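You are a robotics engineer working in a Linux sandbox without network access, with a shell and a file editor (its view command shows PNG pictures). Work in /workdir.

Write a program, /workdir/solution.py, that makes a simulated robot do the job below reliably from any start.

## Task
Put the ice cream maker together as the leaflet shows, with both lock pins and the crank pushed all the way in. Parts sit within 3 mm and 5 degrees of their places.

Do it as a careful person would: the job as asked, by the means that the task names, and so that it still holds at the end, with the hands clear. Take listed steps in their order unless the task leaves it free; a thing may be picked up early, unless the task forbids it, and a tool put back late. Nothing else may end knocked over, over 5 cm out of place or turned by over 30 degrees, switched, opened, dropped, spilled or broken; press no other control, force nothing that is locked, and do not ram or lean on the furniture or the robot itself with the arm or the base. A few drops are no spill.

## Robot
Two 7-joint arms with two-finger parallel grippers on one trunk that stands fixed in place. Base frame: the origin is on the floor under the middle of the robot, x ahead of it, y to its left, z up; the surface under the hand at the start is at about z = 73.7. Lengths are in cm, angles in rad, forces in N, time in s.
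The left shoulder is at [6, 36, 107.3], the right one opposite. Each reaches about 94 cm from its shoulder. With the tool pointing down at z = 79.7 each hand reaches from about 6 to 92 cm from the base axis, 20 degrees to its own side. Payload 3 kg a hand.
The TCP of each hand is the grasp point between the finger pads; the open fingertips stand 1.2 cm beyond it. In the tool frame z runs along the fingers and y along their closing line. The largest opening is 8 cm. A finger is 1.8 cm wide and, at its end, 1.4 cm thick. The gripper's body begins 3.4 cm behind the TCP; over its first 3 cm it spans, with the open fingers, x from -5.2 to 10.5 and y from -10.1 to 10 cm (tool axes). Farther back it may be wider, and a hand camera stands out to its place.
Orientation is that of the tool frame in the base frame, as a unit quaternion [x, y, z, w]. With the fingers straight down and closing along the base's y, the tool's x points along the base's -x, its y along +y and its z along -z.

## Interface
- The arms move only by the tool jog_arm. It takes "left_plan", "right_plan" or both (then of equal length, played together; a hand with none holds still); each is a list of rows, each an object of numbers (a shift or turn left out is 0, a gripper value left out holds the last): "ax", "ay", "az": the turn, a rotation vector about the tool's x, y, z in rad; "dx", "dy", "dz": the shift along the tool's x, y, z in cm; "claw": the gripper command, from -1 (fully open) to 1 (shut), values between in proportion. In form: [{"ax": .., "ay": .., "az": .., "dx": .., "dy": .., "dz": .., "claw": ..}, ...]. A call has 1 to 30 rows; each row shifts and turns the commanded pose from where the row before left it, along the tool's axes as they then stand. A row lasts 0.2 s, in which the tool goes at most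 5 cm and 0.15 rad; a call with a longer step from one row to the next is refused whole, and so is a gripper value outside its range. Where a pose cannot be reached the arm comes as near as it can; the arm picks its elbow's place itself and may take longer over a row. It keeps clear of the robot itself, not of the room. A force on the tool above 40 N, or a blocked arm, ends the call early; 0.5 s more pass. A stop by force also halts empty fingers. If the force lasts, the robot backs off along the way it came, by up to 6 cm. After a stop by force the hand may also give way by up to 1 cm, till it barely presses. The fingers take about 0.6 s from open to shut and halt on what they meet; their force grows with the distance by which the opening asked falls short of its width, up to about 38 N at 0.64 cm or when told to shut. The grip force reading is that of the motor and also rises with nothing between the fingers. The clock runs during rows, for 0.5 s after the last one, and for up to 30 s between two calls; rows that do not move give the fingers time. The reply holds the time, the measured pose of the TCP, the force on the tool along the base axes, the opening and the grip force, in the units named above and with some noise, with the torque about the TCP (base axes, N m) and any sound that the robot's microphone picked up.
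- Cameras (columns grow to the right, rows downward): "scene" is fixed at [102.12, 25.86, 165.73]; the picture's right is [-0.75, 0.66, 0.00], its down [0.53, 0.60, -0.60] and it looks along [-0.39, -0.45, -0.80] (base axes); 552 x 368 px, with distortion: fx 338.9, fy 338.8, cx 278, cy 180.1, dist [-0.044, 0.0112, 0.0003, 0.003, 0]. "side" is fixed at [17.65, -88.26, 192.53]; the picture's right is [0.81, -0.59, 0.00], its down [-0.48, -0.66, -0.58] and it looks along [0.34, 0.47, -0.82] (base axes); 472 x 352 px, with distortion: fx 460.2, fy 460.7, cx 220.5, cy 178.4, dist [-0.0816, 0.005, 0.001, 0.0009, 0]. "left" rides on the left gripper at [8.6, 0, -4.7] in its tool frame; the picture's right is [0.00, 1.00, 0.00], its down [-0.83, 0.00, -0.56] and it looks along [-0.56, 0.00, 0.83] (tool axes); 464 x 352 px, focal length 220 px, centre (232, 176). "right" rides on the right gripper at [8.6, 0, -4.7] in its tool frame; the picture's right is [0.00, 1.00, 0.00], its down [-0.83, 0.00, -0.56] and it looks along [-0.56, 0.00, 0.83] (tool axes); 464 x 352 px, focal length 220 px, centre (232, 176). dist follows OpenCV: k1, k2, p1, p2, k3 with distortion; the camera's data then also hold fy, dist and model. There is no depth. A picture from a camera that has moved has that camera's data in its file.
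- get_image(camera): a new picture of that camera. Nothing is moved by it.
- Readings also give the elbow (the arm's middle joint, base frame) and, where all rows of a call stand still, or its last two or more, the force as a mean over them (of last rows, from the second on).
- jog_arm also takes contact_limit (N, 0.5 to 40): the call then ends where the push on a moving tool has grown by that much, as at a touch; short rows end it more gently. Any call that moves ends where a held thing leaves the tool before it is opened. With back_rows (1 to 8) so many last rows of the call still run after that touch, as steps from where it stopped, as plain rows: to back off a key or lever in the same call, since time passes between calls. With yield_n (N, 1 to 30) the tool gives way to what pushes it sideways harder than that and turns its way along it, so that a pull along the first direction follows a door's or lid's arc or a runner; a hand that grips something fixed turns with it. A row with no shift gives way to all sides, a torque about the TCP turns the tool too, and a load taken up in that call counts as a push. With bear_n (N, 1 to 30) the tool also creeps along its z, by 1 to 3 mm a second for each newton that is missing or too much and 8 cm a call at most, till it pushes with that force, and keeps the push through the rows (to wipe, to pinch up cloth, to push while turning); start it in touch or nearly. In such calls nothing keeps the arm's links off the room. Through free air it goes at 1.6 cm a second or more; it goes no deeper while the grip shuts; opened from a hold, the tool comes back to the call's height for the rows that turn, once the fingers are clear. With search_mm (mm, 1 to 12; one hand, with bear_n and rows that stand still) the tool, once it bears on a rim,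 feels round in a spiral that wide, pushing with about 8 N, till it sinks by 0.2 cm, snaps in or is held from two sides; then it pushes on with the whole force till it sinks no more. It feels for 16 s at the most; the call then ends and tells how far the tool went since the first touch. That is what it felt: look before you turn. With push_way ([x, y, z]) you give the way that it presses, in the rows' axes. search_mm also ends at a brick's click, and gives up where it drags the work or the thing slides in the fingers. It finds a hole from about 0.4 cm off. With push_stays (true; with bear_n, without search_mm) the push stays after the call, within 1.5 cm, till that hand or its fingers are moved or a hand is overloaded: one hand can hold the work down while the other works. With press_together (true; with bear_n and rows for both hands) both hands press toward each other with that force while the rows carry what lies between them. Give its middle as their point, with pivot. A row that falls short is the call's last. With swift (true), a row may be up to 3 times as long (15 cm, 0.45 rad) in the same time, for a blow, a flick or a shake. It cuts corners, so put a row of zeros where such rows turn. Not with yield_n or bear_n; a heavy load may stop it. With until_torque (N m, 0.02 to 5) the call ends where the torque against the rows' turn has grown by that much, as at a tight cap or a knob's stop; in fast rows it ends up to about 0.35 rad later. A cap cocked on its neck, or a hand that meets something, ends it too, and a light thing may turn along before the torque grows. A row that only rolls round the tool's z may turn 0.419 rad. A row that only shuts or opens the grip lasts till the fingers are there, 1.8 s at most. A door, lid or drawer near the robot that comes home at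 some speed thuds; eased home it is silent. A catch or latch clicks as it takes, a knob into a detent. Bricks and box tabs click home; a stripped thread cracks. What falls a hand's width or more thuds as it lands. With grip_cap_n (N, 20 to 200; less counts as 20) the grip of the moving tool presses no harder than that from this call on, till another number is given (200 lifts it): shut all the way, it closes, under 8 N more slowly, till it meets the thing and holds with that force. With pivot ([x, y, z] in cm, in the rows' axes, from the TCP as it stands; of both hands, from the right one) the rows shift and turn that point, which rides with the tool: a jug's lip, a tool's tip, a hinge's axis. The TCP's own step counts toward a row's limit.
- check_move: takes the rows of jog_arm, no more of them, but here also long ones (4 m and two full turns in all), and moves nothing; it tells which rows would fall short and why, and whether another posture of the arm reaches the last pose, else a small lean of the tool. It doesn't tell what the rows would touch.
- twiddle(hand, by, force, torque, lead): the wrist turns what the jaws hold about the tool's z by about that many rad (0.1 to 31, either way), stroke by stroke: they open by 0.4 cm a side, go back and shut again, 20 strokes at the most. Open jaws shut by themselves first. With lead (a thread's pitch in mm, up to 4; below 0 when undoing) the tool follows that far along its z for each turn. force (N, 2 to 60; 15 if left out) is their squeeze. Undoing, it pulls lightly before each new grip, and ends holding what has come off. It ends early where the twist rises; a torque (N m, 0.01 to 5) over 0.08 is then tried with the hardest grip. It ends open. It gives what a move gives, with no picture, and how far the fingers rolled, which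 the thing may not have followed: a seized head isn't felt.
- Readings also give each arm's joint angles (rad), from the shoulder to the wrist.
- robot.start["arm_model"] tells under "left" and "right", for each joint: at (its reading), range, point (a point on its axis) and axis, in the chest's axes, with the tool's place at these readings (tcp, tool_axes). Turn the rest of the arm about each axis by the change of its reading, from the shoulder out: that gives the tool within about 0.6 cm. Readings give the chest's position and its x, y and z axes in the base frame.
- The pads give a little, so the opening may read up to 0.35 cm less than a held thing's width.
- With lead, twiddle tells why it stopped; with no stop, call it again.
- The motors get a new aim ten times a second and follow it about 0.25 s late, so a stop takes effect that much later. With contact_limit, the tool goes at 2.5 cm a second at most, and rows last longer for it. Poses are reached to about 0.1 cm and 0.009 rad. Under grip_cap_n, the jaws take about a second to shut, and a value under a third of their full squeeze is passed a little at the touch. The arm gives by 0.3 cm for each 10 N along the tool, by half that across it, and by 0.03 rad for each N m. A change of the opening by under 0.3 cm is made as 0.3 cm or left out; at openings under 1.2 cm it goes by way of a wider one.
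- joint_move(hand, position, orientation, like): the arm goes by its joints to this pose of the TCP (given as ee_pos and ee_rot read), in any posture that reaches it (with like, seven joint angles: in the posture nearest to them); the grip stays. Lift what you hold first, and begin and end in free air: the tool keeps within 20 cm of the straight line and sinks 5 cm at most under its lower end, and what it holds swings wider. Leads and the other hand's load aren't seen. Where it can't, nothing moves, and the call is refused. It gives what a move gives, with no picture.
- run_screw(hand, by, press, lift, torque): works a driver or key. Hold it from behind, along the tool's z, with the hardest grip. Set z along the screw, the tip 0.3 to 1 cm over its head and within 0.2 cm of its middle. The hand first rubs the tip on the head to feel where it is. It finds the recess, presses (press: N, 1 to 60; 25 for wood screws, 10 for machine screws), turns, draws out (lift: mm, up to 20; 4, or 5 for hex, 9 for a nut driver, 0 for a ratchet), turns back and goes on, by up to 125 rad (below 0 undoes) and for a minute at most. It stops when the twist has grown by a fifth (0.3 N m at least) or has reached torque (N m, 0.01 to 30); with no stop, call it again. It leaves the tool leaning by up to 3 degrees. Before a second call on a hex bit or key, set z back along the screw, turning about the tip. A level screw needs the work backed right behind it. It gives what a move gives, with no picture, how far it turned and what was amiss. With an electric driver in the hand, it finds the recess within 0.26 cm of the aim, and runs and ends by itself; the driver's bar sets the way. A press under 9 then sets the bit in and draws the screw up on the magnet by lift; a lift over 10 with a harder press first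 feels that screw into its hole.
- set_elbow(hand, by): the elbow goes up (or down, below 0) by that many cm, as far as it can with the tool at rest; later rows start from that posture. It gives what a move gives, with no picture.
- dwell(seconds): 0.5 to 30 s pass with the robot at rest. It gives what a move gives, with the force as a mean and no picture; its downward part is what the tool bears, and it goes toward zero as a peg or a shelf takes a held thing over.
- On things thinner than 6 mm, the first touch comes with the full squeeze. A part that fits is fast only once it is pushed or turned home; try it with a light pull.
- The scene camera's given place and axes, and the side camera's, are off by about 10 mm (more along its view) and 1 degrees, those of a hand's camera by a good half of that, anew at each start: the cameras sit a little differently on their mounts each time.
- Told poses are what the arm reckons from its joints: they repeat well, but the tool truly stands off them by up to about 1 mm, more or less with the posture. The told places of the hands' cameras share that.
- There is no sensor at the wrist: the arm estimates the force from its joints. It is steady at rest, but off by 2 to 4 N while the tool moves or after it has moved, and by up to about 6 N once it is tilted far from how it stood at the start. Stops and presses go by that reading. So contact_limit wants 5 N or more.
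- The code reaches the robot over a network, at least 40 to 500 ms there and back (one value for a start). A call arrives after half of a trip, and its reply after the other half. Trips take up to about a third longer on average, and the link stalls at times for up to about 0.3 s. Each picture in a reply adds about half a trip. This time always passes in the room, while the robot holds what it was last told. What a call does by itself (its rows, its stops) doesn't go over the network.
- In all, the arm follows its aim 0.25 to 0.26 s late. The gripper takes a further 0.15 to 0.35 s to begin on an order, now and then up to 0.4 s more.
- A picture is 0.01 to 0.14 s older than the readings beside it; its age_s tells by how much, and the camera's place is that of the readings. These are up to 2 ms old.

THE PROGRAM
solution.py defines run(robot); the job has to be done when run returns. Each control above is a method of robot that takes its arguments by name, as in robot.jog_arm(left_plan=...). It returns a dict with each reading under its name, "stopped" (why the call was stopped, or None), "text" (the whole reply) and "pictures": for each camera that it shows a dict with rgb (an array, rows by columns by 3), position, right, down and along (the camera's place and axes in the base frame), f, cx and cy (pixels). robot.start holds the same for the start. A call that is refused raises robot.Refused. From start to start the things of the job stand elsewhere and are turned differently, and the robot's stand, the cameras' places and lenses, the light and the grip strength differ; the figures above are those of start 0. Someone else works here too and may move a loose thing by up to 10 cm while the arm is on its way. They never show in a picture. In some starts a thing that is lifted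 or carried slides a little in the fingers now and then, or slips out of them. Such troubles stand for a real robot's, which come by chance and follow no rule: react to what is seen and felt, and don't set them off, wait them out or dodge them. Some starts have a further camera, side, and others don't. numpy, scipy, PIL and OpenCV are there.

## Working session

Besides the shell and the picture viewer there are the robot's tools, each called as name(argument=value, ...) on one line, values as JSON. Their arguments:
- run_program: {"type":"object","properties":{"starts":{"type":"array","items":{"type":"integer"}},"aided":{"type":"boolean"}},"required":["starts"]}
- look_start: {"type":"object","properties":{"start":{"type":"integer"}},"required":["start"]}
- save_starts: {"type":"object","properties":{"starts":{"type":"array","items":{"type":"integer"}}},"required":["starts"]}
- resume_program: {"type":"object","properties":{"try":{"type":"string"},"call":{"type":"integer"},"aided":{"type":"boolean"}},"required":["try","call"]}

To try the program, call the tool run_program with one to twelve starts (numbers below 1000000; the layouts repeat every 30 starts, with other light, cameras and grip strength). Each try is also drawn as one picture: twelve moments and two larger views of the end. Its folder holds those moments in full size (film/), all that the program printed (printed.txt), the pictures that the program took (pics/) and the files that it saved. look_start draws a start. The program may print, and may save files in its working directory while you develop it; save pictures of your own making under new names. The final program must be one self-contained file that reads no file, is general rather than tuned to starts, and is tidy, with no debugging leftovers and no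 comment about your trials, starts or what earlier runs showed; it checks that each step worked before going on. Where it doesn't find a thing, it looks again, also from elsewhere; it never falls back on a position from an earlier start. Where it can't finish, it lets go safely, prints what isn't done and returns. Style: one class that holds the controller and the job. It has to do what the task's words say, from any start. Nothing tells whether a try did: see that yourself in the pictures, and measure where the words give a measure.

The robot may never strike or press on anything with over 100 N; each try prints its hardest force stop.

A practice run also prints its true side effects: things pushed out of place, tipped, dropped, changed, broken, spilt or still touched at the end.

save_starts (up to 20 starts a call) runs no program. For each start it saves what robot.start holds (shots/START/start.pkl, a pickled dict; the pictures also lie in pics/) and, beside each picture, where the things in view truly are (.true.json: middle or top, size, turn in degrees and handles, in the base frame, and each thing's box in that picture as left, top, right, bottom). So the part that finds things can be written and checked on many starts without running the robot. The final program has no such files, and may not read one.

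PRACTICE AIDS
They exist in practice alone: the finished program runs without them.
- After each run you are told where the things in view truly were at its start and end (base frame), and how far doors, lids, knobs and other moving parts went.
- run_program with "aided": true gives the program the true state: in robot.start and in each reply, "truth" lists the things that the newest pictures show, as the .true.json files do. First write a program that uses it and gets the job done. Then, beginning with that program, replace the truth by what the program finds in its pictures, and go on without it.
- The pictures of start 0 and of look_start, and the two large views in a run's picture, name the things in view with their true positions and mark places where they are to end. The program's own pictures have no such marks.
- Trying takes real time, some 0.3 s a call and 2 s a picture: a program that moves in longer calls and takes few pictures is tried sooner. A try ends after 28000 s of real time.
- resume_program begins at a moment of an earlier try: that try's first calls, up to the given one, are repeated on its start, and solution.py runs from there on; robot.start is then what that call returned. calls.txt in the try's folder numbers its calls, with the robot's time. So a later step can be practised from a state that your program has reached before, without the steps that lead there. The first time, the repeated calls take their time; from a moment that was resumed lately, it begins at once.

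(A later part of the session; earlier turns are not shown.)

```bash
cd /workdir && cat src/3_vision.py src/4_parts.py
```

```text
# ---------------------------------------------------------------- seeing

MOUNT = shift(8.6, 0, -4.7) @ ry(-34.28) @ rz(90)
# By colour: how far its edges are where they seem, and how surely it shows (metal mirrors the room).
EDGE_WEIGHT = np.array([0.3, 1, 1, 1, 1, 0.3, 0])
TINT_WEIGHT = np.array([0, 0.9, 0.9, 0.35, 0.3, 0, 0])


def make_view(picture, opening, correction=SAME):
    """A hand camera's picture with its pose, the tool's pose and the fingers that stand in it."""
    told = shift(*picture["position"])
    told[:3, :3] = Rotation.from_matrix(np.array([picture[k] for k in ("right", "down", "along")]).T).as_matrix()
    tool = told @ inv(MOUNT)
    rgb = np.ascontiguousarray(picture["rgb"], np.uint8)
    return SimpleNamespace(
        rgb=rgb, smooth=cv2.GaussianBlur(rgb.astype(np.float32), (0, 0), 0.6), told=told, tool=tool,
        pose=told @ correction, f=picture["f"], centre=np.array([picture["cx"], picture["cy"]]) - 0.5,
        blind=np.concatenate([transform(tool @ rz(a) @ shift(y=opening / 2), FINGER.triangles) for a in (0, 180)]))


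def project(view, points):
    local = transform(inv(view.pose), points)
    return local[..., :2] / np.maximum(local[..., 2:], 0.01) * view.f + view.centre


def in_picture(view, pixels, margin=3):
    return ((pixels > margin) & (pixels < np.array(view.rgb.shape[1::-1]) - 1 - margin)).all(-1)


def sample(image, pixels, mode=cv2.INTER_LINEAR):
    return cv2.remap(image, pixels.astype(np.float32), None, mode, borderMode=cv2.BORDER_REPLICATE)


def open_mask(view):
    """1 where the picture shows the room rather than the fingers."""
    mask = np.ones(view.rgb.shape[:2], np.uint8)
    for corners in project(view, view.blind):
        cv2.fillConvexPoly(mask, np.round(corners).astype(np.int32), 0)
    return cv2.erode(mask, np.ones((7, 7), np.uint8), borderValue=0)


def tints(rgb):
    """How much each pixel looks like each of the colours, from 0 to 1."""
    r, g, b = np.moveaxis(rgb, -1, 0)
    green = ramp((g - r) / (g + r + 20), -0.01, 0.1)
    red = ramp((r - 2 * g + b) / (r + 30), 0.14, 0.3)
    pale = ramp((r - b) / (r + b + 10), 0.26, 0.12) * ramp(g, 25, 60) * (1 - green)
    brass = ramp((g - b) / (g + b + 20), 0.2, 0.36) * (1 - green) * (1 - red)
    return np.stack([0 * r, green, red, pale, brass, pale, 0 * r], -1)


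def match_features(views):
    """Rows of two views' numbers and the directions, each in its camera, of a spot that both show."""
    sift, found, rows = cv2.SIFT_create(contrastThreshold=0.01, enable_precise_upscale=True), [], []
    for view in views:
        mask = cv2.erode(open_mask(view), np.ones((31, 31), np.uint8))
        keys, codes = sift.detectAndCompute(cv2.cvtColor(view.rgb, cv2.COLOR_RGB2GRAY), mask)
        small = np.array([key.size < 8 for key in keys])
        rays = np.array([[*(key.pt - view.centre) / view.f, 1] for key in keys])
        found.append((rays[small], np.sqrt(codes / codes.sum(1, keepdims=True))[small]))
    for i, j in combinations(range(len(views)), 2):
        rows += [[i, j, *found[i][0][best.queryIdx], *found[j][0][best.trainIdx]]
                 for best, second in cv2.BFMatcher().knnMatch(found[i][1], found[j][1], k=2)
                 if best.distance < 0.7 * second.distance]
    return np.array(rows)


def calibrate(views):
    """How the camera truly sits against its told pose, and the spots of the room that showed this."""
    told, matches = np.array([view.told for view in views]), match_features(views)

    def rays(x, rows):
        poses = told @ shift(*x[:3]) @ turn(x[3:])
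        one, two = poses[rows[:, 0].astype(int)], poses[rows[:, 1].astype(int)]
        return (one[:, :3, 3], two[:, :3, 3] - one[:, :3, 3],
                unit(np.einsum("nij,nj->ni", one[:, :3, :3], rows[:, 2:5])),
                unit(np.einsum("nij,nj->ni", two[:, :3, :3], rows[:, 5:8])))

    def misses(x, rows):
        _, base, a, b = rays(x, rows)
        across_a, across_b = np.cross(base, a), np.cross(base, b)
        return views[0].f * (a * across_b).sum(1) / np.hypot(norm(across_a, axis=1), norm(across_b, axis=1))

    x = np.zeros(6)
    for gate, scale in ((20, 3), (5, 1), (1.5, 0.3)):
        x = least_squares(misses, x, args=(matches[abs(misses(x, matches)) < gate],),
                          loss="cauchy", f_scale=scale, x_scale="jac").x
    origin, base, a, b = rays(x, matches[abs(misses(x, matches)) < 0.5])
    across = np.cross(a, b)
    depth = (np.cross(base, b) * across).sum(1) / (across ** 2).sum(1)
    return shift(*x[:3]) @ turn(x[3:]), (origin + a * depth[:, None])[(norm(across, axis=1) > 0.15) & (depth > 10)]


def first_hits(triangles, points):
    """For rays from the origin to points: the point's distance over that of the first triangle met, and which."""
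    a, b, c = np.moveaxis(triangles, 1, 0)
    volume = (a * np.cross(b, c)).sum(1)
    front = np.flatnonzero(volume < -1e-7)
    shares = [points.astype(np.float32) @ (np.cross(p[front], q[front]) / volume[front, None]).astype(np.float32).T
              for p, q in ((b, c), (c, a), (a, b))]
    nearness = sum(shares) * (np.minimum.reduce(shares) > -1e-5)
    return nearness.max(1), front[nearness.argmax(1)]


def visible_marks(shape, pose, eye, blind):
    """The marks that an eye sees of a shape, with the colours on their two sides and their weights."""
    points = transform(pose, shape.points) - eye
    facing = np.einsum("nkj,nj->nk", shape.normals @ pose[:3, :3].T, points) < 0
    outline = facing[:, 0] != facing[:, 1]
    kept = np.flatnonzero(outline | (shape.crease & facing[:, 0]))
    triangles = np.concatenate([transform(pose, shape.triangles), blind]) - eye
    colours = np.concatenate([shape.colours, np.full(len(blind), FOREIGN)])
    distance = norm(points, axis=1)
    kept = kept[(first_hits(triangles, points[kept])[0] - 1) * distance[kept] < 0.05]
    tangents = shape.tangents[kept] @ pose[:3, :3].T
    across = np.cross(unit(points[kept]), tangents)
    sides = []
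    for sign in (-1, 1):
        nearness, which = first_hits(triangles, points[kept] + sign * unit(across) * distance[kept, None] / 220)
        sides.append(np.where(nearness > 0, colours[which], PLAIN))
    weights = shape.lengths[kept] * norm(across, axis=1) * EDGE_WEIGHT[np.array(sides)].max(0)
    weights *= np.where(sides[0] != sides[1], 1, np.where(outline[kept], 0.7, 0.4))
    return points[kept] + eye, tangents, np.transpose(sides), weights


def measure_edges(shape, pose, view, blind, offsets):
    """For each mark seen: its place, its pixels per cm of motion, its weight and the edge strength across it."""
    points, tangents, sides, weights = visible_marks(shape, pose, view.pose[:3, 3], np.concatenate([view.blind, *blind]))
    seen = in_picture(view, project(view, points))
    if not seen.any():
        return None
    points, tangents, sides, weights = points[seen], tangents[seen], sides[seen], weights[seen]
    pixels = project(view, points)
    along = unit(project(view, points + 0.01 * tangents) - pixels)
    across = along[:, ::-1] * [-1, 1]
    gains = np.stack([((project(view, points + step) - pixels) * across).sum(1) * 100 for step in np.eye(3) / 100], 1)
    line = pixels[:, None] + offsets[:, None] * across[:, None]

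    def band(aside, ahead):
        return sample(view.smooth, line + (aside * across + ahead * along)[:, None], cv2.INTER_CUBIC).clip(0)

    a, b, c, d = band(-0.7, -0.9), band(-0.7, 0.9), band(0.7, -0.9), band(0.7, 0.9)
    step, slant = norm(c + d - a - b, axis=2) / 2.8, norm(b + d - a - c, axis=2) / 3.6
    trust = step ** 2 / (step ** 2 + (3 * slant) ** 2 + (2.5 + 0.015 * norm(a + d, axis=2)) ** 2)
    before, after = tints(band(-1.5, 0)), tints(band(1.5, 0))
    rows = np.arange(len(points))
    for colour, inside, outside in ((sides[:, 0], before, after), (sides[:, 1], after, before)):
        bounded = (sides[:, 0] != sides[:, 1]) & (sides.max(1) != FOREIGN)
        likeness = ramp(inside[rows, :, colour] - 0.6 * outside[rows, :, colour] * bounded[:, None], 0, 0.6)
        trust *= 1 - TINT_WEIGHT[colour, None] * (1 - likeness)
    return points, gains, weights * np.minimum(norm(gains, axis=1), 12), step, trust


def fit(shape, pose, views, axes, spread, blind=(), reach=8):
    """Moves a shape till its edges lie on those in the views.

    spread tells how far it may be off along and (in degrees) about the given axes, reach how many pixels.
    Gives the pose and the share of its edges that the views confirm.
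    """
    spread = np.r_[spread[:3], np.radians(spread[3:])]
    local, x, share = inv(axes) @ pose, np.zeros(6), 0.0
    dice = np.random.default_rng(0)
    for width in (reach, (reach + 3) / 2, 3, 2.5):
        offsets = np.arange(-width, width + 0.1, 0.5)
        found = [edges for edges in (measure_edges(shape, pose, view, blind, offsets) for view in views) if edges]
        if not found:
            return pose, 0.0
        points, gains, weights, step, trust = map(np.concatenate, zip(*found))
        gains = gains @ axes[:3, :3]
        slope = np.c_[gains, np.cross(transform(inv(axes), points) - x[:3], gains)] * spread
        left, mid, right = step[:, :-2], step[:, 1:-1], step[:, 2:]
        peaks = trust[:, 1:-1] * ((mid > left) & (mid >= right))
        places = offsets[1:-1] + 0.25 * ((right - left) / np.maximum(2 * mid - left - right, 1e-6)).clip(-1, 1)
        prior, change = x / spread, np.zeros(6)
        if width > 3:
            table = np.pad(gaussian_filter1d(peaks, 1.8, axis=1, mode="constant"), ((0, 0), (1, 1))) * 4.5
            stiffness = slope.T @ (slope * weights[:, None]) / weights.sum()
            for pixels in (width / 2, width / 3, width / 5, 0.7):
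                trials = dice.multivariate_normal(change, inv(np.eye(6) + 2 * stiffness / pixels ** 2), 250)
                trials[0] = change
                cells = np.round((slope @ trials.T + width) * 2).astype(int).clip(0, len(offsets) - 1)
                merit = weights @ np.take_along_axis(table, cells, 1) / weights.sum()
                change = trials[np.argmax(merit - 0.004 * ((prior + trials) ** 2).sum(1))]
        for blur in (1.0, 1.0, 0.8, 0.8, 0.6, 0.6, 0.5, 0.5, 0.5):
            misses = places - (slope @ change)[:, None]
            belief = peaks * np.exp(-0.5 * (misses / blur) ** 2)
            belief *= (weights / (belief.sum(1) + 0.25))[:, None]
            change = np.linalg.solve(slope.T @ (slope * belief.sum(1)[:, None]) + 6 * np.eye(6),
                                     slope.T @ (belief * places).sum(1) - 6 * prior)
        share = weights @ (peaks * np.exp(-0.5 * misses ** 2)).max(1) / (weights.sum() + 10)
        x += change * spread
        pose = axes @ shift(*x[:3]) @ turn(x[3:]) @ local
    return pose, share


def plan_layer(views, masks, grid, height):
    """The views laid on a level grid at a height: mean edge strength in eight directions, then mean tints."""
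    total, count = 0, np.float32(0.5)
    directions = np.float32(arc(1, np.arange(8) * 45))
    for view, mask in zip(views, masks):
        pixels = project(view, grid + height * UP)
        seen = sample(mask, pixels).astype(np.float32)[..., None]
        image = sample(view.smooth, pixels)
        dx, dy = (cv2.Sobel(np.log(image + 30), -1, *order) / 8 for order in ((0, 1), (1, 0)))
        edge = np.stack([(dx * dx - dy * dy).sum(2), 2 * (dx * dy).sum(2)], 2)
        edge /= norm(edge, axis=2, keepdims=True) + 0.06 ** 2
        total += seen * np.concatenate([cv2.GaussianBlur(edge, (0, 0), 0.6) @ directions.T, tints(image)], 2)
        count = count + seen
    return np.ascontiguousarray(np.moveaxis(total / count, 2, 0))


def search(shape, rest, period, views, low, high, count):
    """Likely poses of a shape that lies as in the pose rest, turned any way, between two corners of the table."""
    cell = max(0.25, shape.radius / 40)
    rest = shift(*-transform(rest, shape.middle)[:2]) @ rest
    points, tangents, sides, weights = visible_marks(shape, rest, rest[2, 3] * UP + [0.01, 0.02, 80], np.zeros((0, 3, 3)))
    chosen = np.searchsorted(np.cumsum(weights) / weights.sum(), (np.arange(120) + 0.5) / 120)
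    border = int(shape.radius / cell) + 4
    xs, ys = (np.arange(a - border * cell, b + border * cell, cell) for a, b in zip(low, high))
    grid = np.stack([*np.meshgrid(xs, ys, indexing="ij"), np.zeros((len(xs), len(ys)))], 2)
    masks = [open_mask(view) for view in views]
    heights = np.round(points[:, 2] * 2) / 2
    layers = {height: plan_layer(views, masks, grid, height) for height in set(heights[chosen])}

    def window(layer, point):
        i, j = np.round(point[:2] / cell).astype(int) + border
        return layer[i:i + len(xs) - 2 * border, j:j + len(ys) - 2 * border]

    yaws = np.arange(0, period or 1, min(12, np.degrees(1.5 * cell / shape.radius)))
    scores = np.zeros((len(yaws), len(xs) - 2 * border, len(ys) - 2 * border), np.float32)
    for score, yaw in zip(scores, yaws):
        spots, normals = transform(rz(yaw), points[chosen]), transform(rz(yaw - 90), unit(tangents[chosen] * [1, 1, 0]))
        for spot, normal, (before, after), height in zip(spots, normals, sides[chosen], heights[chosen]):
            score += window(layers[height][round(heading(normal) / 22.5) % 8], spot)
            for colour, other, aside in ((before, after, -0.3 * normal), (after, before, 0.3 * normal)):
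                if colour != PLAIN:
                    score += 0.5 * window(layers[height][8 + colour], spot + aside)
                    if other != colour:
                        score -= 0.3 * window(layers[height][8 + colour], spot - 2 * aside)
    best = scores.max(0)
    tops = sorted(zip(*np.nonzero(best == maximum_filter(best, 7))), key=lambda top: -best[top])[:count]
    return [shift(xs[i + border], ys[j + border]) @ rz(yaws[scores[:, i, j].argmax()]) @ rest for i, j in tops]


# ---------------------------------------------------------------- the hand, and how each part is taken and fitted

SIDE = {"left": 1, "right": -1}
OTHER = {"left": "right", "right": "left"}
# The hand behind the fingers, as boxes in the tool frame: body, plug, camera, its strut, wrist.
HAND_BOXES = np.array([[(-2.3, 2.3), (-10.2, 10.2), (-11, -3.4)], [(-5.2, 0), (-1.6, 1.6), (-7.8, -4.3)],
                       [(7, 10.5), (-1.7, 1.7), (-8, -4.4)], [(0, 8), (-1.2, 1.2), (-10, -6.5)],
                       [(-5, 5), (-10, 5), (-24, -11)]])
HAND_CORNERS = np.array([corner for sides in HAND_BOXES for corner in product(*sides)])
FREE_HEIGHT = 21.5


def box_distance(boxes, points):
    outside = np.maximum(boxes[:, None, :, 0] - points, points - boxes[:, None, :, 1])
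    return norm(outside.clip(0), axis=2).min(initial=99)


def pointing(yaw=0, pitch=0):
    """The tool down with its camera looking along yaw, then swung by pitch to point that way too."""
    return rz(yaw) @ ry(-pitch) @ DOWN


def tip_drop(pitch):
    """How far the lowest edge of pitched fingertips lies under the TCP."""
    return 1.2 * np.cos(np.radians(pitch)) + 0.9 * abs(np.sin(np.radians(pitch)))


def looking(point, yaw, slant, distance, roll=0):
    """The tool pose from which the hand's camera looks at a point."""
    return shift(*point) @ rz(yaw) @ ry(180 - slant) @ rz(90 + roll) @ shift(z=-distance) @ inv(MOUNT)


def touching(point, yaw, pitches, swings=(0,)):
    """Tool poses whose shut fingertips meet an upright face at a point, coming along yaw."""
    return [shift(*point) @ rz(yaw) @ rx(swing) @ pointing(0, pitch) @ shift(0.9, 0, -1.2) @ rz(flip)
            for pitch, swing, flip in product(pitches, swings, (0, 180))]


def grips(poses, width, opening, cost=0.0):
    return [SimpleNamespace(pose=pose, width=width, opening=opening, cost=cost) for pose in poses]


ROUND = range(0, 360, 30)
PITCHES = (0, -10, 10, -20, 20, -30, 30, -40, 40)
GRIPS = {
    "tub": grips([rz(a) @ shift(0, 7.25, z) @ pointing(flip) for a, z, flip in product(range(0, 360, 15), (11.6, 12.9), (0, 180))
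                  if abs(a % 180 - 90) > 25], 1.0, 3.2),
    "can": grips([rz(a) @ shift(0, 3.85, 9.9) @ pointing(flip, p) for a, flip, p in product(ROUND, (0, 180), PITCHES)], 0.38, 2.6),
    "dasher": grips([shift(z=13) @ pointing(a, p) for a, p in product(range(0, 360, 45), PITCHES)], 0.8, 4),
    "cover": grips([shift(z=1.25 + tip_drop(p)) @ pointing(a, p) for a, p in product(ROUND, PITCHES)], 2.3, 5),
    "gear": grips([shift(z=0.12 + tip_drop(p)) @ pointing(a, p) for a, p in product(ROUND, PITCHES)], 4.0, 6.5),
    "frame": grips([shift(z=4.2) @ pointing(a + flip, p) for a, flip, p in product((0, -25, 25), (0, 180), PITCHES)], 4.1, 7)
    + grips([rz(side) @ shift(0, -short, 4.1) @ rx(roll) @ pointing(flip)
             for side, short, roll, flip in product((0, 180), (0.7, 1.4), (20, 25, 30), (0, 180))], 4.5, 8, 6),
    "pin": grips([shift(0, -1.5, tip_drop(p) - 0.72) @ pointing(90, p) @ rz(flip)
                  for p, flip in product((0, 10, 20, 25, 30), (0, 180))], 1.5, 3.2),
    "crank": grips([rx(90) @ shift(0.32, -1.75, tip_drop(p) - 0.85) @ pointing(90, p) @ rz(flip)
                    for p, flip in product((-20, -10, 0, 10, 20), (0, 180))], 0.72, 2.2),
}
# How a thing may lie on a level top, and by what turn about the upright it looks the same (0: by any).
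RESTS = {
    "tray": [(SAME, 180)],
    "tub": [(SAME, 180)],
    "can": [(SAME, 0)],
    "dasher": [(SAME, 90)],
    "cover": [(SAME, 0)],
    "gear": [(SAME, 0)],
    "frame": [(SAME, 360)],
    "pin": [(shift(z=0.8), 360)],
    "crank": [(shift(z=1) @ rx(-90), 360)],
}


def step(hand, seat, turns, way, run, braces=None):
    """A step of the leaflet: the seat in the tub's frame, the turns that the part may have there, the way
    it goes in, the length over which it is guided, and where the other hand holds the tub against it."""
    return SimpleNamespace(hand=hand, seat=seat, turns=turns, way=np.array(way, float), run=run, braces=braces)


STEPS = {
    "can": step("left", shift(z=1.2), ROUND, -UP, 11.7),
    "dasher": step("left", shift(z=1.6), (0, 90, 180, 270), -UP, 10.4),
    "cover": step("left", shift(z=11.2), ROUND, -UP, 4.6),
    "gear": step("left", shift(z=13.7), ROUND, -UP, 2.1),
    "frame": step("right", shift(z=12.8), (0,), -UP, 2.4),
    "pin 1": step("right", shift(8.1, -1.75, 13.9), range(0, 360, 15), (0, 1, 0), 3.2,
                  touching((8.1, 1.8, 14), -90, (40, 50), (-30, -15, 0, 15, 30))),
    "pin 2": step("right", shift(-8.1, -1.75, 13.9), range(0, 360, 15), (0, 1, 0), 3.2,
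                  touching((-8.1, 1.8, 14), -90, (40, 50), (-30, -15, 0, 15, 30))),
    "crank": step("right", shift(11.1, 0, 17.2), (60, 75, 90, 270, 285, 300), (-1, 0, 0), 6.1,
                  touching((-9.85, 0, 14.5), 0, (25, 40), (-20, 0, 20))),
}
# Tool poses, about the crank's handle, whose parted fingers lead it round.
FORKS = [shift(x=5.2, z=0.3) @ rx(swing) @ pointing(180, pitch) for pitch, swing in product((20, 30), (-25, 0, 25))]


def kind_of(name):
    return name.split()[0]
```

```bash
cd /workdir && sed -n 1,400p src/5_job.py
```

```text
class Assembler:
    """Drives the two arms and does the leaflet's steps. A RuntimeError tells of a mishap to recover from."""

    def __init__(self, robot):
        self.robot = robot
        self.readings = robot.start
        self.shoulders = {hand: np.add(robot.start["chest position"], robot.start["arm_model"][hand]["point"][0])
                          for hand in SIDE}
        self.corrections = {hand: SAME for hand in SIDE}
        self.table = 74.0
        self.poses = {}
        self.clutter = np.zeros((0, 3))
        self.held = None
        self.done = []

    # ------------------------------------------------------------ moving

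    def tool(self, hand):
        pose = shift(*self.readings[f"{hand}_ee_pos"])
        pose[:3, :3] = Rotation.from_quat(self.readings[f"{hand}_ee_rot"]).as_matrix()
        return pose

    def opening(self, hand):
        return self.readings[f"{hand}_grip_width"]

    def force(self, hand):
        return np.array(self.readings[f"{hand}_wrist_force"])

    def posture(self, hand, tools):
        """The tool's lean as a rotation vector, its yaw, its roll from the middle of its range, and the wrist."""
        axis, place = tools[..., :3, 2], tools[..., :3, 3]
        lean = unit(np.cross(axis, UP)) * np.arctan2(norm(axis[..., :2], axis=-1), -axis[..., 2])[..., None]
        middle = heading(np.moveaxis(place - self.shoulders[hand], -1, 0)) - 45 * SIDE[hand]
        roll = wrap(heading([tools[..., 1, 1] - tools[..., 0, 0], -tools[..., 1, 0] - tools[..., 0, 1]]) - middle)
        flange = place - 20.7 * axis
        wrist = flange + 8.8 * unit(np.cross(np.cross(axis, self.shoulders[hand] - flange), axis))
        return lean, middle + roll, roll, wrist

    def line(self, hand, start, end, shares):
        """Poses on the straight way between two, rolling the way round that the wrist can go."""
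        (lean, lean_end), (yaw, yaw_end), *_ = self.posture(hand, np.array([start, end]))
        return [shift(*(start + k * (end - start))[:3, 3]) @ turn(lean + k * (lean_end - lean))
                @ pointing(yaw + k * (yaw_end - yaw)) for k in shares]

    def rows(self, hand, path):
        steps = [inv(a) @ b for a, b in zip([self.tool(hand), *path], path)]
        return [dict(zip(("dx", "dy", "dz", "ax", "ay", "az"), map(float, [*s[:3, 3], *rotvec(s)]))) for s in steps]

    def play(self, hand, rows, **options):
        """Runs rows; tells whether a touch that was asked for ended them."""
        for first in range(0, len(rows), 30):
            self.readings = self.robot.jog_arm(**{f"{hand}_plan": rows[first:first + 30]}, **options)
            if self.held and self.opening(self.held.hand) < self.held.width / 2:
                raise RuntimeError(f"the {self.held.name} slipped out of the fingers")
            if self.readings["stopped"]:
                if "contact_limit" in options:
                    return True
                raise RuntimeError(f"the {hand} arm was stopped: {self.readings['stopped']}")
        return False

    def move(self, hand, *targets, pace=4.5):
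        """Goes through the targets in eased straight legs, at most pace cm a row."""
        path, start = [], self.tool(hand)
        for end in targets:
            lean, yaw, *_ = self.posture(hand, np.array([start, end]))
            swing = norm(lean[1] - lean[0]) + np.radians(abs(yaw[1] - yaw[0]))
            count = int(1.5 * max(norm((end - start)[:3, 3]) / pace, swing / 0.14)) + 1
            shares = np.arange(1, count + 1) / count
            path += self.line(hand, start, end, shares ** 2 * (3 - 2 * shares))
            start = end
        self.play(hand, self.rows(hand, path))
        if norm((self.tool(hand) - start)[:3, 3]) > 1.5:
            raise RuntimeError(f"the {hand} arm did not get where it should")

    def settle(self, hand, target):
        """Takes out what a move has left of its error."""
        for _ in range(4):
            error = inv(self.tool(hand)) @ target
            if norm(error[:3, 3]) < 0.05 and norm(rotvec(error)) < 0.005:
                break
            self.move(hand, target, pace=1)

    def feel(self, hand, way, limit, pace=0.3):
        """Goes straight by the vector way till the push has grown by limit; tells whether it has."""
        count = int(norm(way) / pace) + 1
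        path = [shift(*way * k / count) @ self.tool(hand) for k in range(1, count + 1)]
        return self.play(hand, self.rows(hand, path), contact_limit=limit)

    def raised(self, hand, tool):
        """The pose, lifted till the hand and its load pass over all the parts."""
        points = [HAND_CORNERS, [1.5 * UP]]
        if self.held and self.held.hand == hand:
            points.append(transform(self.held.pose, SHAPES[kind_of(self.held.name)].cloud))
        lowest = transform(tool, np.concatenate(points))[:, 2].min()
        return shift(z=max(0, self.table + FREE_HEIGHT - lowest)) @ tool

    def travel(self, hand, target):
        self.move(hand, self.raised(hand, self.tool(hand)), self.raised(hand, target), target,
                  pace=3.5 if self.held else 4.8)

    def park(self, hand):
        rest = shift(38, 42 * SIDE[hand], self.table + 38) @ DOWN
        if norm((self.tool(hand) - rest)[:3, 3]) > 3:
            self.travel(hand, rest)

    def set_fingers(self, hand, opening):
        self.readings = self.robot.jog_arm(**{f"{hand}_plan": [{"claw": float(np.clip(1 - opening / 4, -1, 1))}]})

    # ------------------------------------------------------------ choosing poses

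    def cloud(self, name, pose=None):
        return transform(self.poses[name] if pose is None else pose, SHAPES[kind_of(name)].cloud)

    def obstacles(self, *left_out):
        return np.concatenate([self.clutter] + [self.cloud(name) for name in self.poses if name not in left_out])

    def strain(self, hand, tools):
        """What each pose costs the arm in stretch, roll and lean; infinite beyond its reach."""
        lean, _, roll, wrist = self.posture(hand, np.array(tools))
        stretch = norm(wrist - self.shoulders[hand], axis=-1)
        cost = ((stretch - 63).clip(0) / 4) ** 3 + (roll / 115) ** 4 + (norm(lean, axis=-1) / 0.55) ** 2
        return np.where((stretch < 71.75) & (abs(roll) < 152), cost, np.inf)

    def crowding(self, hand, tool, opening, others, own=np.zeros((0, 3))):
        """What a pose costs for want of room; infinite where hand or forearm would touch. The fingers may touch own."""
        everything = np.concatenate([others, own])
        everything = everything[norm(everything - tool[:3, 3], axis=1) < 45]
        wrist = self.posture(hand, tool)[3]
        along = unit(self.shoulders[hand] - wrist)
        forearm = norm(everything - wrist - ((everything - wrist) @ along).clip(0)[:, None] * along, axis=1)
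        half = opening / 2
        fingers = np.array([[(-0.9, 0.9), (half, half + 1.4), (-0.6, 1.2)], [(-1, 1), (half, half + 2.6), (-3.4, -1.4)]])
        near = transform(inv(tool), others[norm(others - tool[:3, 3], axis=1) < 10])
        near[:, 1] = abs(near[:, 1])
        room = min(box_distance(HAND_BOXES, transform(inv(tool), everything)) - 0.3, box_distance(fingers, near) - 0.05,
                   transform(tool, HAND_CORNERS)[:, 2].min() - self.table - 1.2, forearm.min(initial=99) - 7)
        return 0.6 / (room + 0.25) if room > 0 else np.inf

    def rate(self, hand, tools, *room):
        return np.array([cost + self.crowding(hand, tool, *room) if cost < np.inf else cost
                         for tool, cost in zip(tools, self.strain(hand, tools))])

    def reachable(self, hand, *targets):
        """Asks the arm whether it can travel to the first target and go on through the others."""
        start, end = self.raised(hand, self.tool(hand)), self.raised(hand, targets[0])
        rows = self.rows(hand, self.line(hand, start, end, np.linspace(0.1, 1, 8)) + list(targets))
        return "fall short" not in self.robot.check_move(**{f"{hand}_plan": rows})["text"]

    def cheapest(self, hand, tools, costs):
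        """The number of the cheapest pose that the arm says it reaches, or None."""
        return next((i for i in np.argsort(costs)[:10] if costs[i] < np.inf and self.reachable(hand, tools[i])), None)

    def seatings(self, name, in_hand, width):
        """The poses that the part may take in the tub, the tool's pose for each, and its cost."""
        job, tub = STEPS[name], self.poses["tub"]
        seats = [job.seat @ turn(job.way * np.radians(angle)) for angle in job.turns]
        tools = [tub @ seat @ inv(in_hand) for seat in seats]
        others = self.obstacles(name)
        others = others[others[:, 2] > self.table + 6]
        costs = [self.rate(job.hand, [tool], width + 0.8, others, self.cloud(name, tub @ seat))[0]
                 for seat, tool in zip(seats, tools)]
        return seats, tools, np.array(costs)

    def choose_grip(self, name, hand):
        """The grip that is easiest here and at the seat; one that only serves here costs extra."""
        choices = GRIPS[kind_of(name)]
        tools = [self.poses[name] @ grip.pose for grip in choices]
        others, own = self.obstacles(name), self.cloud(name)
        costs = np.array([grip.cost + self.rate(hand, [tool], grip.opening, others, own)[0]
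                          for grip, tool in zip(choices, tools)]) + 25
        for i in np.argsort(costs)[:30]:
            costs[i] -= max(0, 25 - self.seatings(name, inv(choices[i].pose), choices[i].width)[2].min())
        best = self.cheapest(hand, tools, costs)
        return None if best is None else choices[best]

    # ------------------------------------------------------------ looking

    def picture(self, hand):
        return make_view(self.robot.get_image(camera=hand)["pictures"][hand], self.opening(hand), self.corrections[hand])

    def middle(self, name):
        return transform(self.poses[name], SHAPES[kind_of(name)].middle)

    def screens(self, name):
        """The triangles of the other parts, which may hide this one."""
        found = [transform(pose, SHAPES[kind_of(other)].triangles) for other, pose in self.poses.items()
                 if other != name and kind_of(other) != "tray" and not (self.held and other == self.held.name)]
        return found

    def look_at(self, hand, point, distance=26):
        """Two pictures of a point from the left and the right of the arm's line to it."""
        self.park(OTHER[hand])
        views, bearing = [], heading(point - self.shoulders[hand])
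        for aside in (-25, 25):
            tools = [self.raised(hand, looking(point, bearing + aside, slant, distance * farther))
                     for slant, farther in ((25, 1), (35, 1), (42, 1.15), (48, 1.4), (55, 1.8))]
            self.travel(hand, tools[np.argmin(self.strain(hand, tools) + np.arange(5))])
            views.append(self.picture(hand))
        return views

    def refit(self, name, views, spread, starts=None, reach=7):
        """Fits a thing from its last pose or from given ones, and keeps the result if the views confirm it."""
        shape, screens = SHAPES[kind_of(name)], self.screens(name)
        fits = [fit(shape, start, views, shift(*transform(start, shape.middle)), spread, screens, reach)
                for start in ([self.poses[name]] if starts is None else starts)]
        pose, share = max(fits, key=lambda result: result[1], default=(None, 0))
        if share > 0.3:
            self.place(name, pose)
        return share > 0.3

    def place(self, name, pose):
        """Notes a thing's pose; what sits in the tub goes with it."""
        if name == "tub":
            for part in self.done:
                self.poses[part] = pose @ inv(self.poses["tub"]) @ self.poses[part]
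        self.poses[name] = pose

    def seek(self, name, views, low=(35, -80), high=(105, 80)):
        """Searches a patch of the table for a thing, in each way that it may lie."""
        kind = kind_of(name)
        floor = self.table + (0 if kind in ("tub", "tray") else 0.45)
        rivals = [self.cloud(other) for other in self.poses if other != name and (kind_of(other) == "tray") == (kind == "tray")]
        taken = cKDTree(np.concatenate([np.zeros((1, 3)), *rivals]))
        starts = [pose for rest, period in RESTS[kind]
                  for pose in search(SHAPES[kind], shift(z=floor) @ rest, period, views, low, high, 6)
                  if np.mean(taken.query(self.cloud(name, pose))[0] < 0.8) < 0.4]
        return self.refit(name, views, (0.5, 0.5, 0.5, 2, 2, 5), starts, 5)

    def face_label(self, views):
        """Turns the tub's pose end for end if its pale label shows on the wrong side."""
        tub, evidence = self.poses["tub"], 0
        for view, side in product(views, (1, -1)):
            spots = np.array([(x, y * side, z) for x, y in arc(7.4, range(-110, -69, 5)) for z in (5, 5.8, 6.6, 7.4)])
            facing = (unit(transform(inv(tub), view.pose[:3, 3]) - spots) * unit(spots * [1, 1, 0])).sum(1)
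            pixels = project(view, transform(tub, spots))[None]
            red, _, blue = sample(view.smooth, pixels)[0].T
            paleness = ramp(blue / (red + 5), 0.4, 0.7) - 0.5
            evidence += side * (sample(open_mask(view), pixels)[0] * ramp(facing, 0.2, 0.5) * paleness).sum()
        if evidence < 0:
            self.place("tub", tub @ rz(180))

    def locate(self, name, hand):
        """Looks for a thing where it was, then around there, then all over the table."""
        views = self.look_at(hand, self.middle(name), 30 if name == "tub" else 25)
        level = (0.1, 0.3, 0.3) if name == "tub" else (0.3, 2, 2)
        if self.refit(name, views, (0.5, 0.5, *level, 4)):
            return
        if not self.seek(name, views, self.middle(name)[:2] - 15, self.middle(name)[:2] + 15):
            for eye, place in (("left", "tray 1"), ("left", "tub"), ("right", "tub"), ("right", "tray 2")):
                views += self.look_at(eye, self.middle(place), 42)
            if not self.seek(name, views):
                raise RuntimeError(f"the {name} is nowhere to be seen")
        if name == "tub":
            self.face_label(views)
        if not self.refit(name, self.look_at(hand, self.middle(name)), (0.5, 0.5, *level, 4)):
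            raise RuntimeError(f"a closer look does not confirm the {name}")

    def survey(self):
        """Calibrates both hand cameras on a round of views, and finds the table and all things in them."""
        views, spots = [], []
        for hand, side in SIDE.items():
            self.park(OTHER[hand])
            own = []
            for x, y, yaw, slant, distance, roll in ((66, 48, 15, 25, 46, 0), (70, 26, 50, 40, 48, -10),
                                                     (68, 24, -10, 10, 41, 0), (68, 14, -45, 17, 43, 65),
                                                     (72, 14, -75, 42, 50, 10), (74, 14, -15, 52, 47, -15),
                                                     (74, 2, -20, 36, 48, 15)):
                self.travel(hand, looking((x, y * side, self.table), yaw * side, slant, distance, roll * side))
                own.append(self.picture(hand))
            self.corrections[hand], seen = calibrate(own)
            for view in own:
                view.pose = view.told @ self.corrections[hand]
            views += own
            spots.extend(seen)
        spots, levels = np.array(spots), self.table + np.arange(-5, 5, 0.05)
        votes = sum(np.exp(-((spots[:, 2:] - levels - floor) / 0.2) ** 2).sum(0) for floor in (0, 0.6))
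        self.table = levels[votes.argmax()]
        for name in ("tub", "tray 1", "tray 2", "can", "dasher", "cover", "gear", "frame", "crank", "pin 1", "pin 2"):
            if not self.seek(name, views):
                for hand, side in SIDE.items():
                    views += self.look_at(hand, np.array([72, 32 * side, self.table]), 40)
                if not self.seek(name, views):
                    raise RuntimeError(f"the {name} is nowhere to be seen")
            self.table = self.poses["tub"][2, 3]
        self.face_label(views)
        self.poses["tray 1"], self.poses["tray 2"] = sorted((self.poses["tray 1"], self.poses["tray 2"]), key=lambda p: -p[1, 3])
        spots = spots[abs(spots[:, 2] - self.table - 20) < 17]
        spots = spots[cKDTree(self.obstacles("tray 1", "tray 2")).query(spots)[0] > 6]
        self.clutter = spots[cKDTree(spots).query(spots, [12])[0][:, 0] < 3]

    def see_held(self):
        """Measures how the held part sits in the fingers; gives the picture, with the part as a blind spot."""
        held, view = self.held, self.picture(self.held.hand)
        shape = SHAPES[kind_of(held.name)]

        def fit_from(start):
            return fit(shape, view.tool @ start @ held.pose, [view], view.tool, (0.25, 0.1, 0.25, 1.5, 3, 2))

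        pose, share = fit_from(SAME)
        if share < 0.8 * held.share:
            slides = [shift(x, 0, z) @ ry(pitch) for x, z, pitch in product((-0.4, 0, 0.4), (0, 0.5), (-16, -8, 0, 8, 16))]
            pose, share = max(map(fit_from, slides + held.guesses), key=lambda result: result[1])
        held.pose, held.share, held.guesses = inv(view.tool) @ pose, share, []
        view.blind = np.concatenate([view.blind, transform(pose, shape.triangles)])
        return view

    # ------------------------------------------------------------ the tub's place

    def inside_trays(self, spots):
        """How far each spot lies inside the band round the two trays, where the table is sure to be."""
        sides = ConvexHull(np.concatenate([self.cloud("tray 1"), self.cloud("tray 2")])[:, :2]).equations
        return -(spots @ sides[:, :2].T + sides[:, 2]).max(1)

    def station_costs(self, tubs):
        """What the steps still to do cost the arms with the tub at each of these poses."""
        def best(hand, tools):
            return self.strain(hand, tubs[:, None] @ np.array(tools)).min(1).clip(0, 50)

        costs = [best("right", [STEPS["crank"].seat @ shift(z=-7.5) @ fork for fork in FORKS])]
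        for name, job in STEPS.items():
            if name not in self.done and job.braces:
                grip = pointing(90, 20) if name != "crank" else shift(y=-1.75) @ pointing(90, 20)
                costs += [best(job.hand, [shift(*-job.way * back) @ job.seat @ grip]) for back in (0, job.run + 1)]
                costs.append(best(OTHER[job.hand], job.braces))
            elif name not in self.done:
                costs.append(best(job.hand, [shift(z=28) @ pointing(a, p) for a, p in product((0, 180), (-15, 0, 15))]))
        return np.transpose(costs)

    def choose_station(self):
        """A free place and a turn for the tub where both arms work best, with a free straight way to it."""
        here = self.poses["tub"][:2, 3]
        spots = here + np.array(list(product(np.arange(-30, 12, 1.5), np.arange(-21, 22, 1.5))))
        low = cKDTree(self.obstacles("tub", *self.done)[:, :2])
        way = np.min([low.query(here + k * (spots - here))[0] for k in np.linspace(0, 1, 12)], axis=0)
        free = (self.inside_trays(spots) > 5.5) & (low.query(spots)[0] > 8.5) & (way >= min(7.8, low.query(here)[0] - 0.1))
        for name in STEPS:
            if name not in self.done:
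                free &= norm(spots - self.poses[name][:2, 3], axis=1) > 18
        tubs = np.array([shift(*spot, self.table) @ rz(yaw) for spot in [here, *spots[free]] for yaw in range(-110, 31, 10)])
        return tubs[np.argmin(self.station_costs(tubs).sum(1) + 0.05 * norm(tubs[:, :2, 3] - here, axis=1))]

    def slide_tub(self, goal):
        """Slides and turns the tub toward a pose, as far as one hold goes."""
        def way(grip, part):
            tub = self.poses["tub"]
            angle = wrap(heading(goal[:, 0]) - heading(tub[:, 0])) * part
            return [shift(*k * (goal - tub)[:2, 3]) @ tub @ rz(k * angle) @ grip.pose for k in np.linspace(0, 1, 7)]

        holds = GRIPS["tub"]
        if "frame" in self.done:
            holds = grips([STEPS["frame"].seat @ shift(z=4.2) @ pointing(flip) for flip in (0, 180)], 4.1, 7)
        own, others, options = self.cloud("tub"), self.obstacles("tub", "frame"), []
        for hand, grip, part in product(SIDE, holds, (1, 0.5, 0)):
            tools = way(grip, part)
            cost = self.strain(hand, tools).max() + 20 * (1 - part) + grip.pose[2, 3]
            if cost < np.inf:
                cost += max(self.crowding(hand, tools[0], grip.opening, others, own),
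                            *(self.crowding(hand, tool, grip.opening, self.obstacles("tub", *self.done)) for tool in tools))
                options.append((cost, hand, grip, part))
        for cost, hand, grip, part in sorted(options, key=lambda option: option[0])[:12]:
            self.park(OTHER[hand])
            if cost < np.inf and self.reachable(hand, *way(grip, part)):
                break
        else:
            raise RuntimeError("there is no hold to move the tub by")
        self.take_hold("tub", hand, grip)
        tools = way(grip, part)
        path = [pose for a, b in zip(tools, tools[1:]) for pose in self.line(hand, a, b, np.linspace(0.2, 1, 5))]
        self.play(hand, self.rows(hand, path))
        self.place("tub", self.tool(hand) @ inv(grip.pose))
        self.set_fingers(hand, grip.opening)
        self.locate("tub", hand)

    def arrange_tub(self):
        """Brings the tub to where both hands reach all that is left to do."""
        for _ in range(4):
            goal = self.choose_station()
            now, then = self.station_costs(np.array([self.poses["tub"], goal]))
            if now.max() < then.max() + (4 if self.done else 1):
                return
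            self.slide_tub(goal)

    # ------------------------------------------------------------ handling parts

    def take_hold(self, name, hand, grip):
        """Comes near, makes sure that the thing is still there, and shuts the fingers on it."""
        self.park(OTHER[hand])
        self.set_fingers(hand, grip.opening)
        self.travel(hand, self.raised(hand, self.poses[name] @ grip.pose @ shift(z=-5)))
        views = []
        for back in (5, 0):
            views.append(self.picture(hand))
            if not self.refit(name, views[-1:], (0.4, 0.4, 0.08, 0.5, 0.5, 3)):
                raise RuntimeError(f"the {name} is no longer where it was")
            self.move(hand, self.poses[name] @ grip.pose @ shift(z=-max(back, 3.5)), pace=3)
        tool = self.poses[name] @ grip.pose
        self.settle(hand, tool @ shift(z=-3.5))
        if self.feel(hand, (tool - self.tool(hand))[:3, 3], 7):
```

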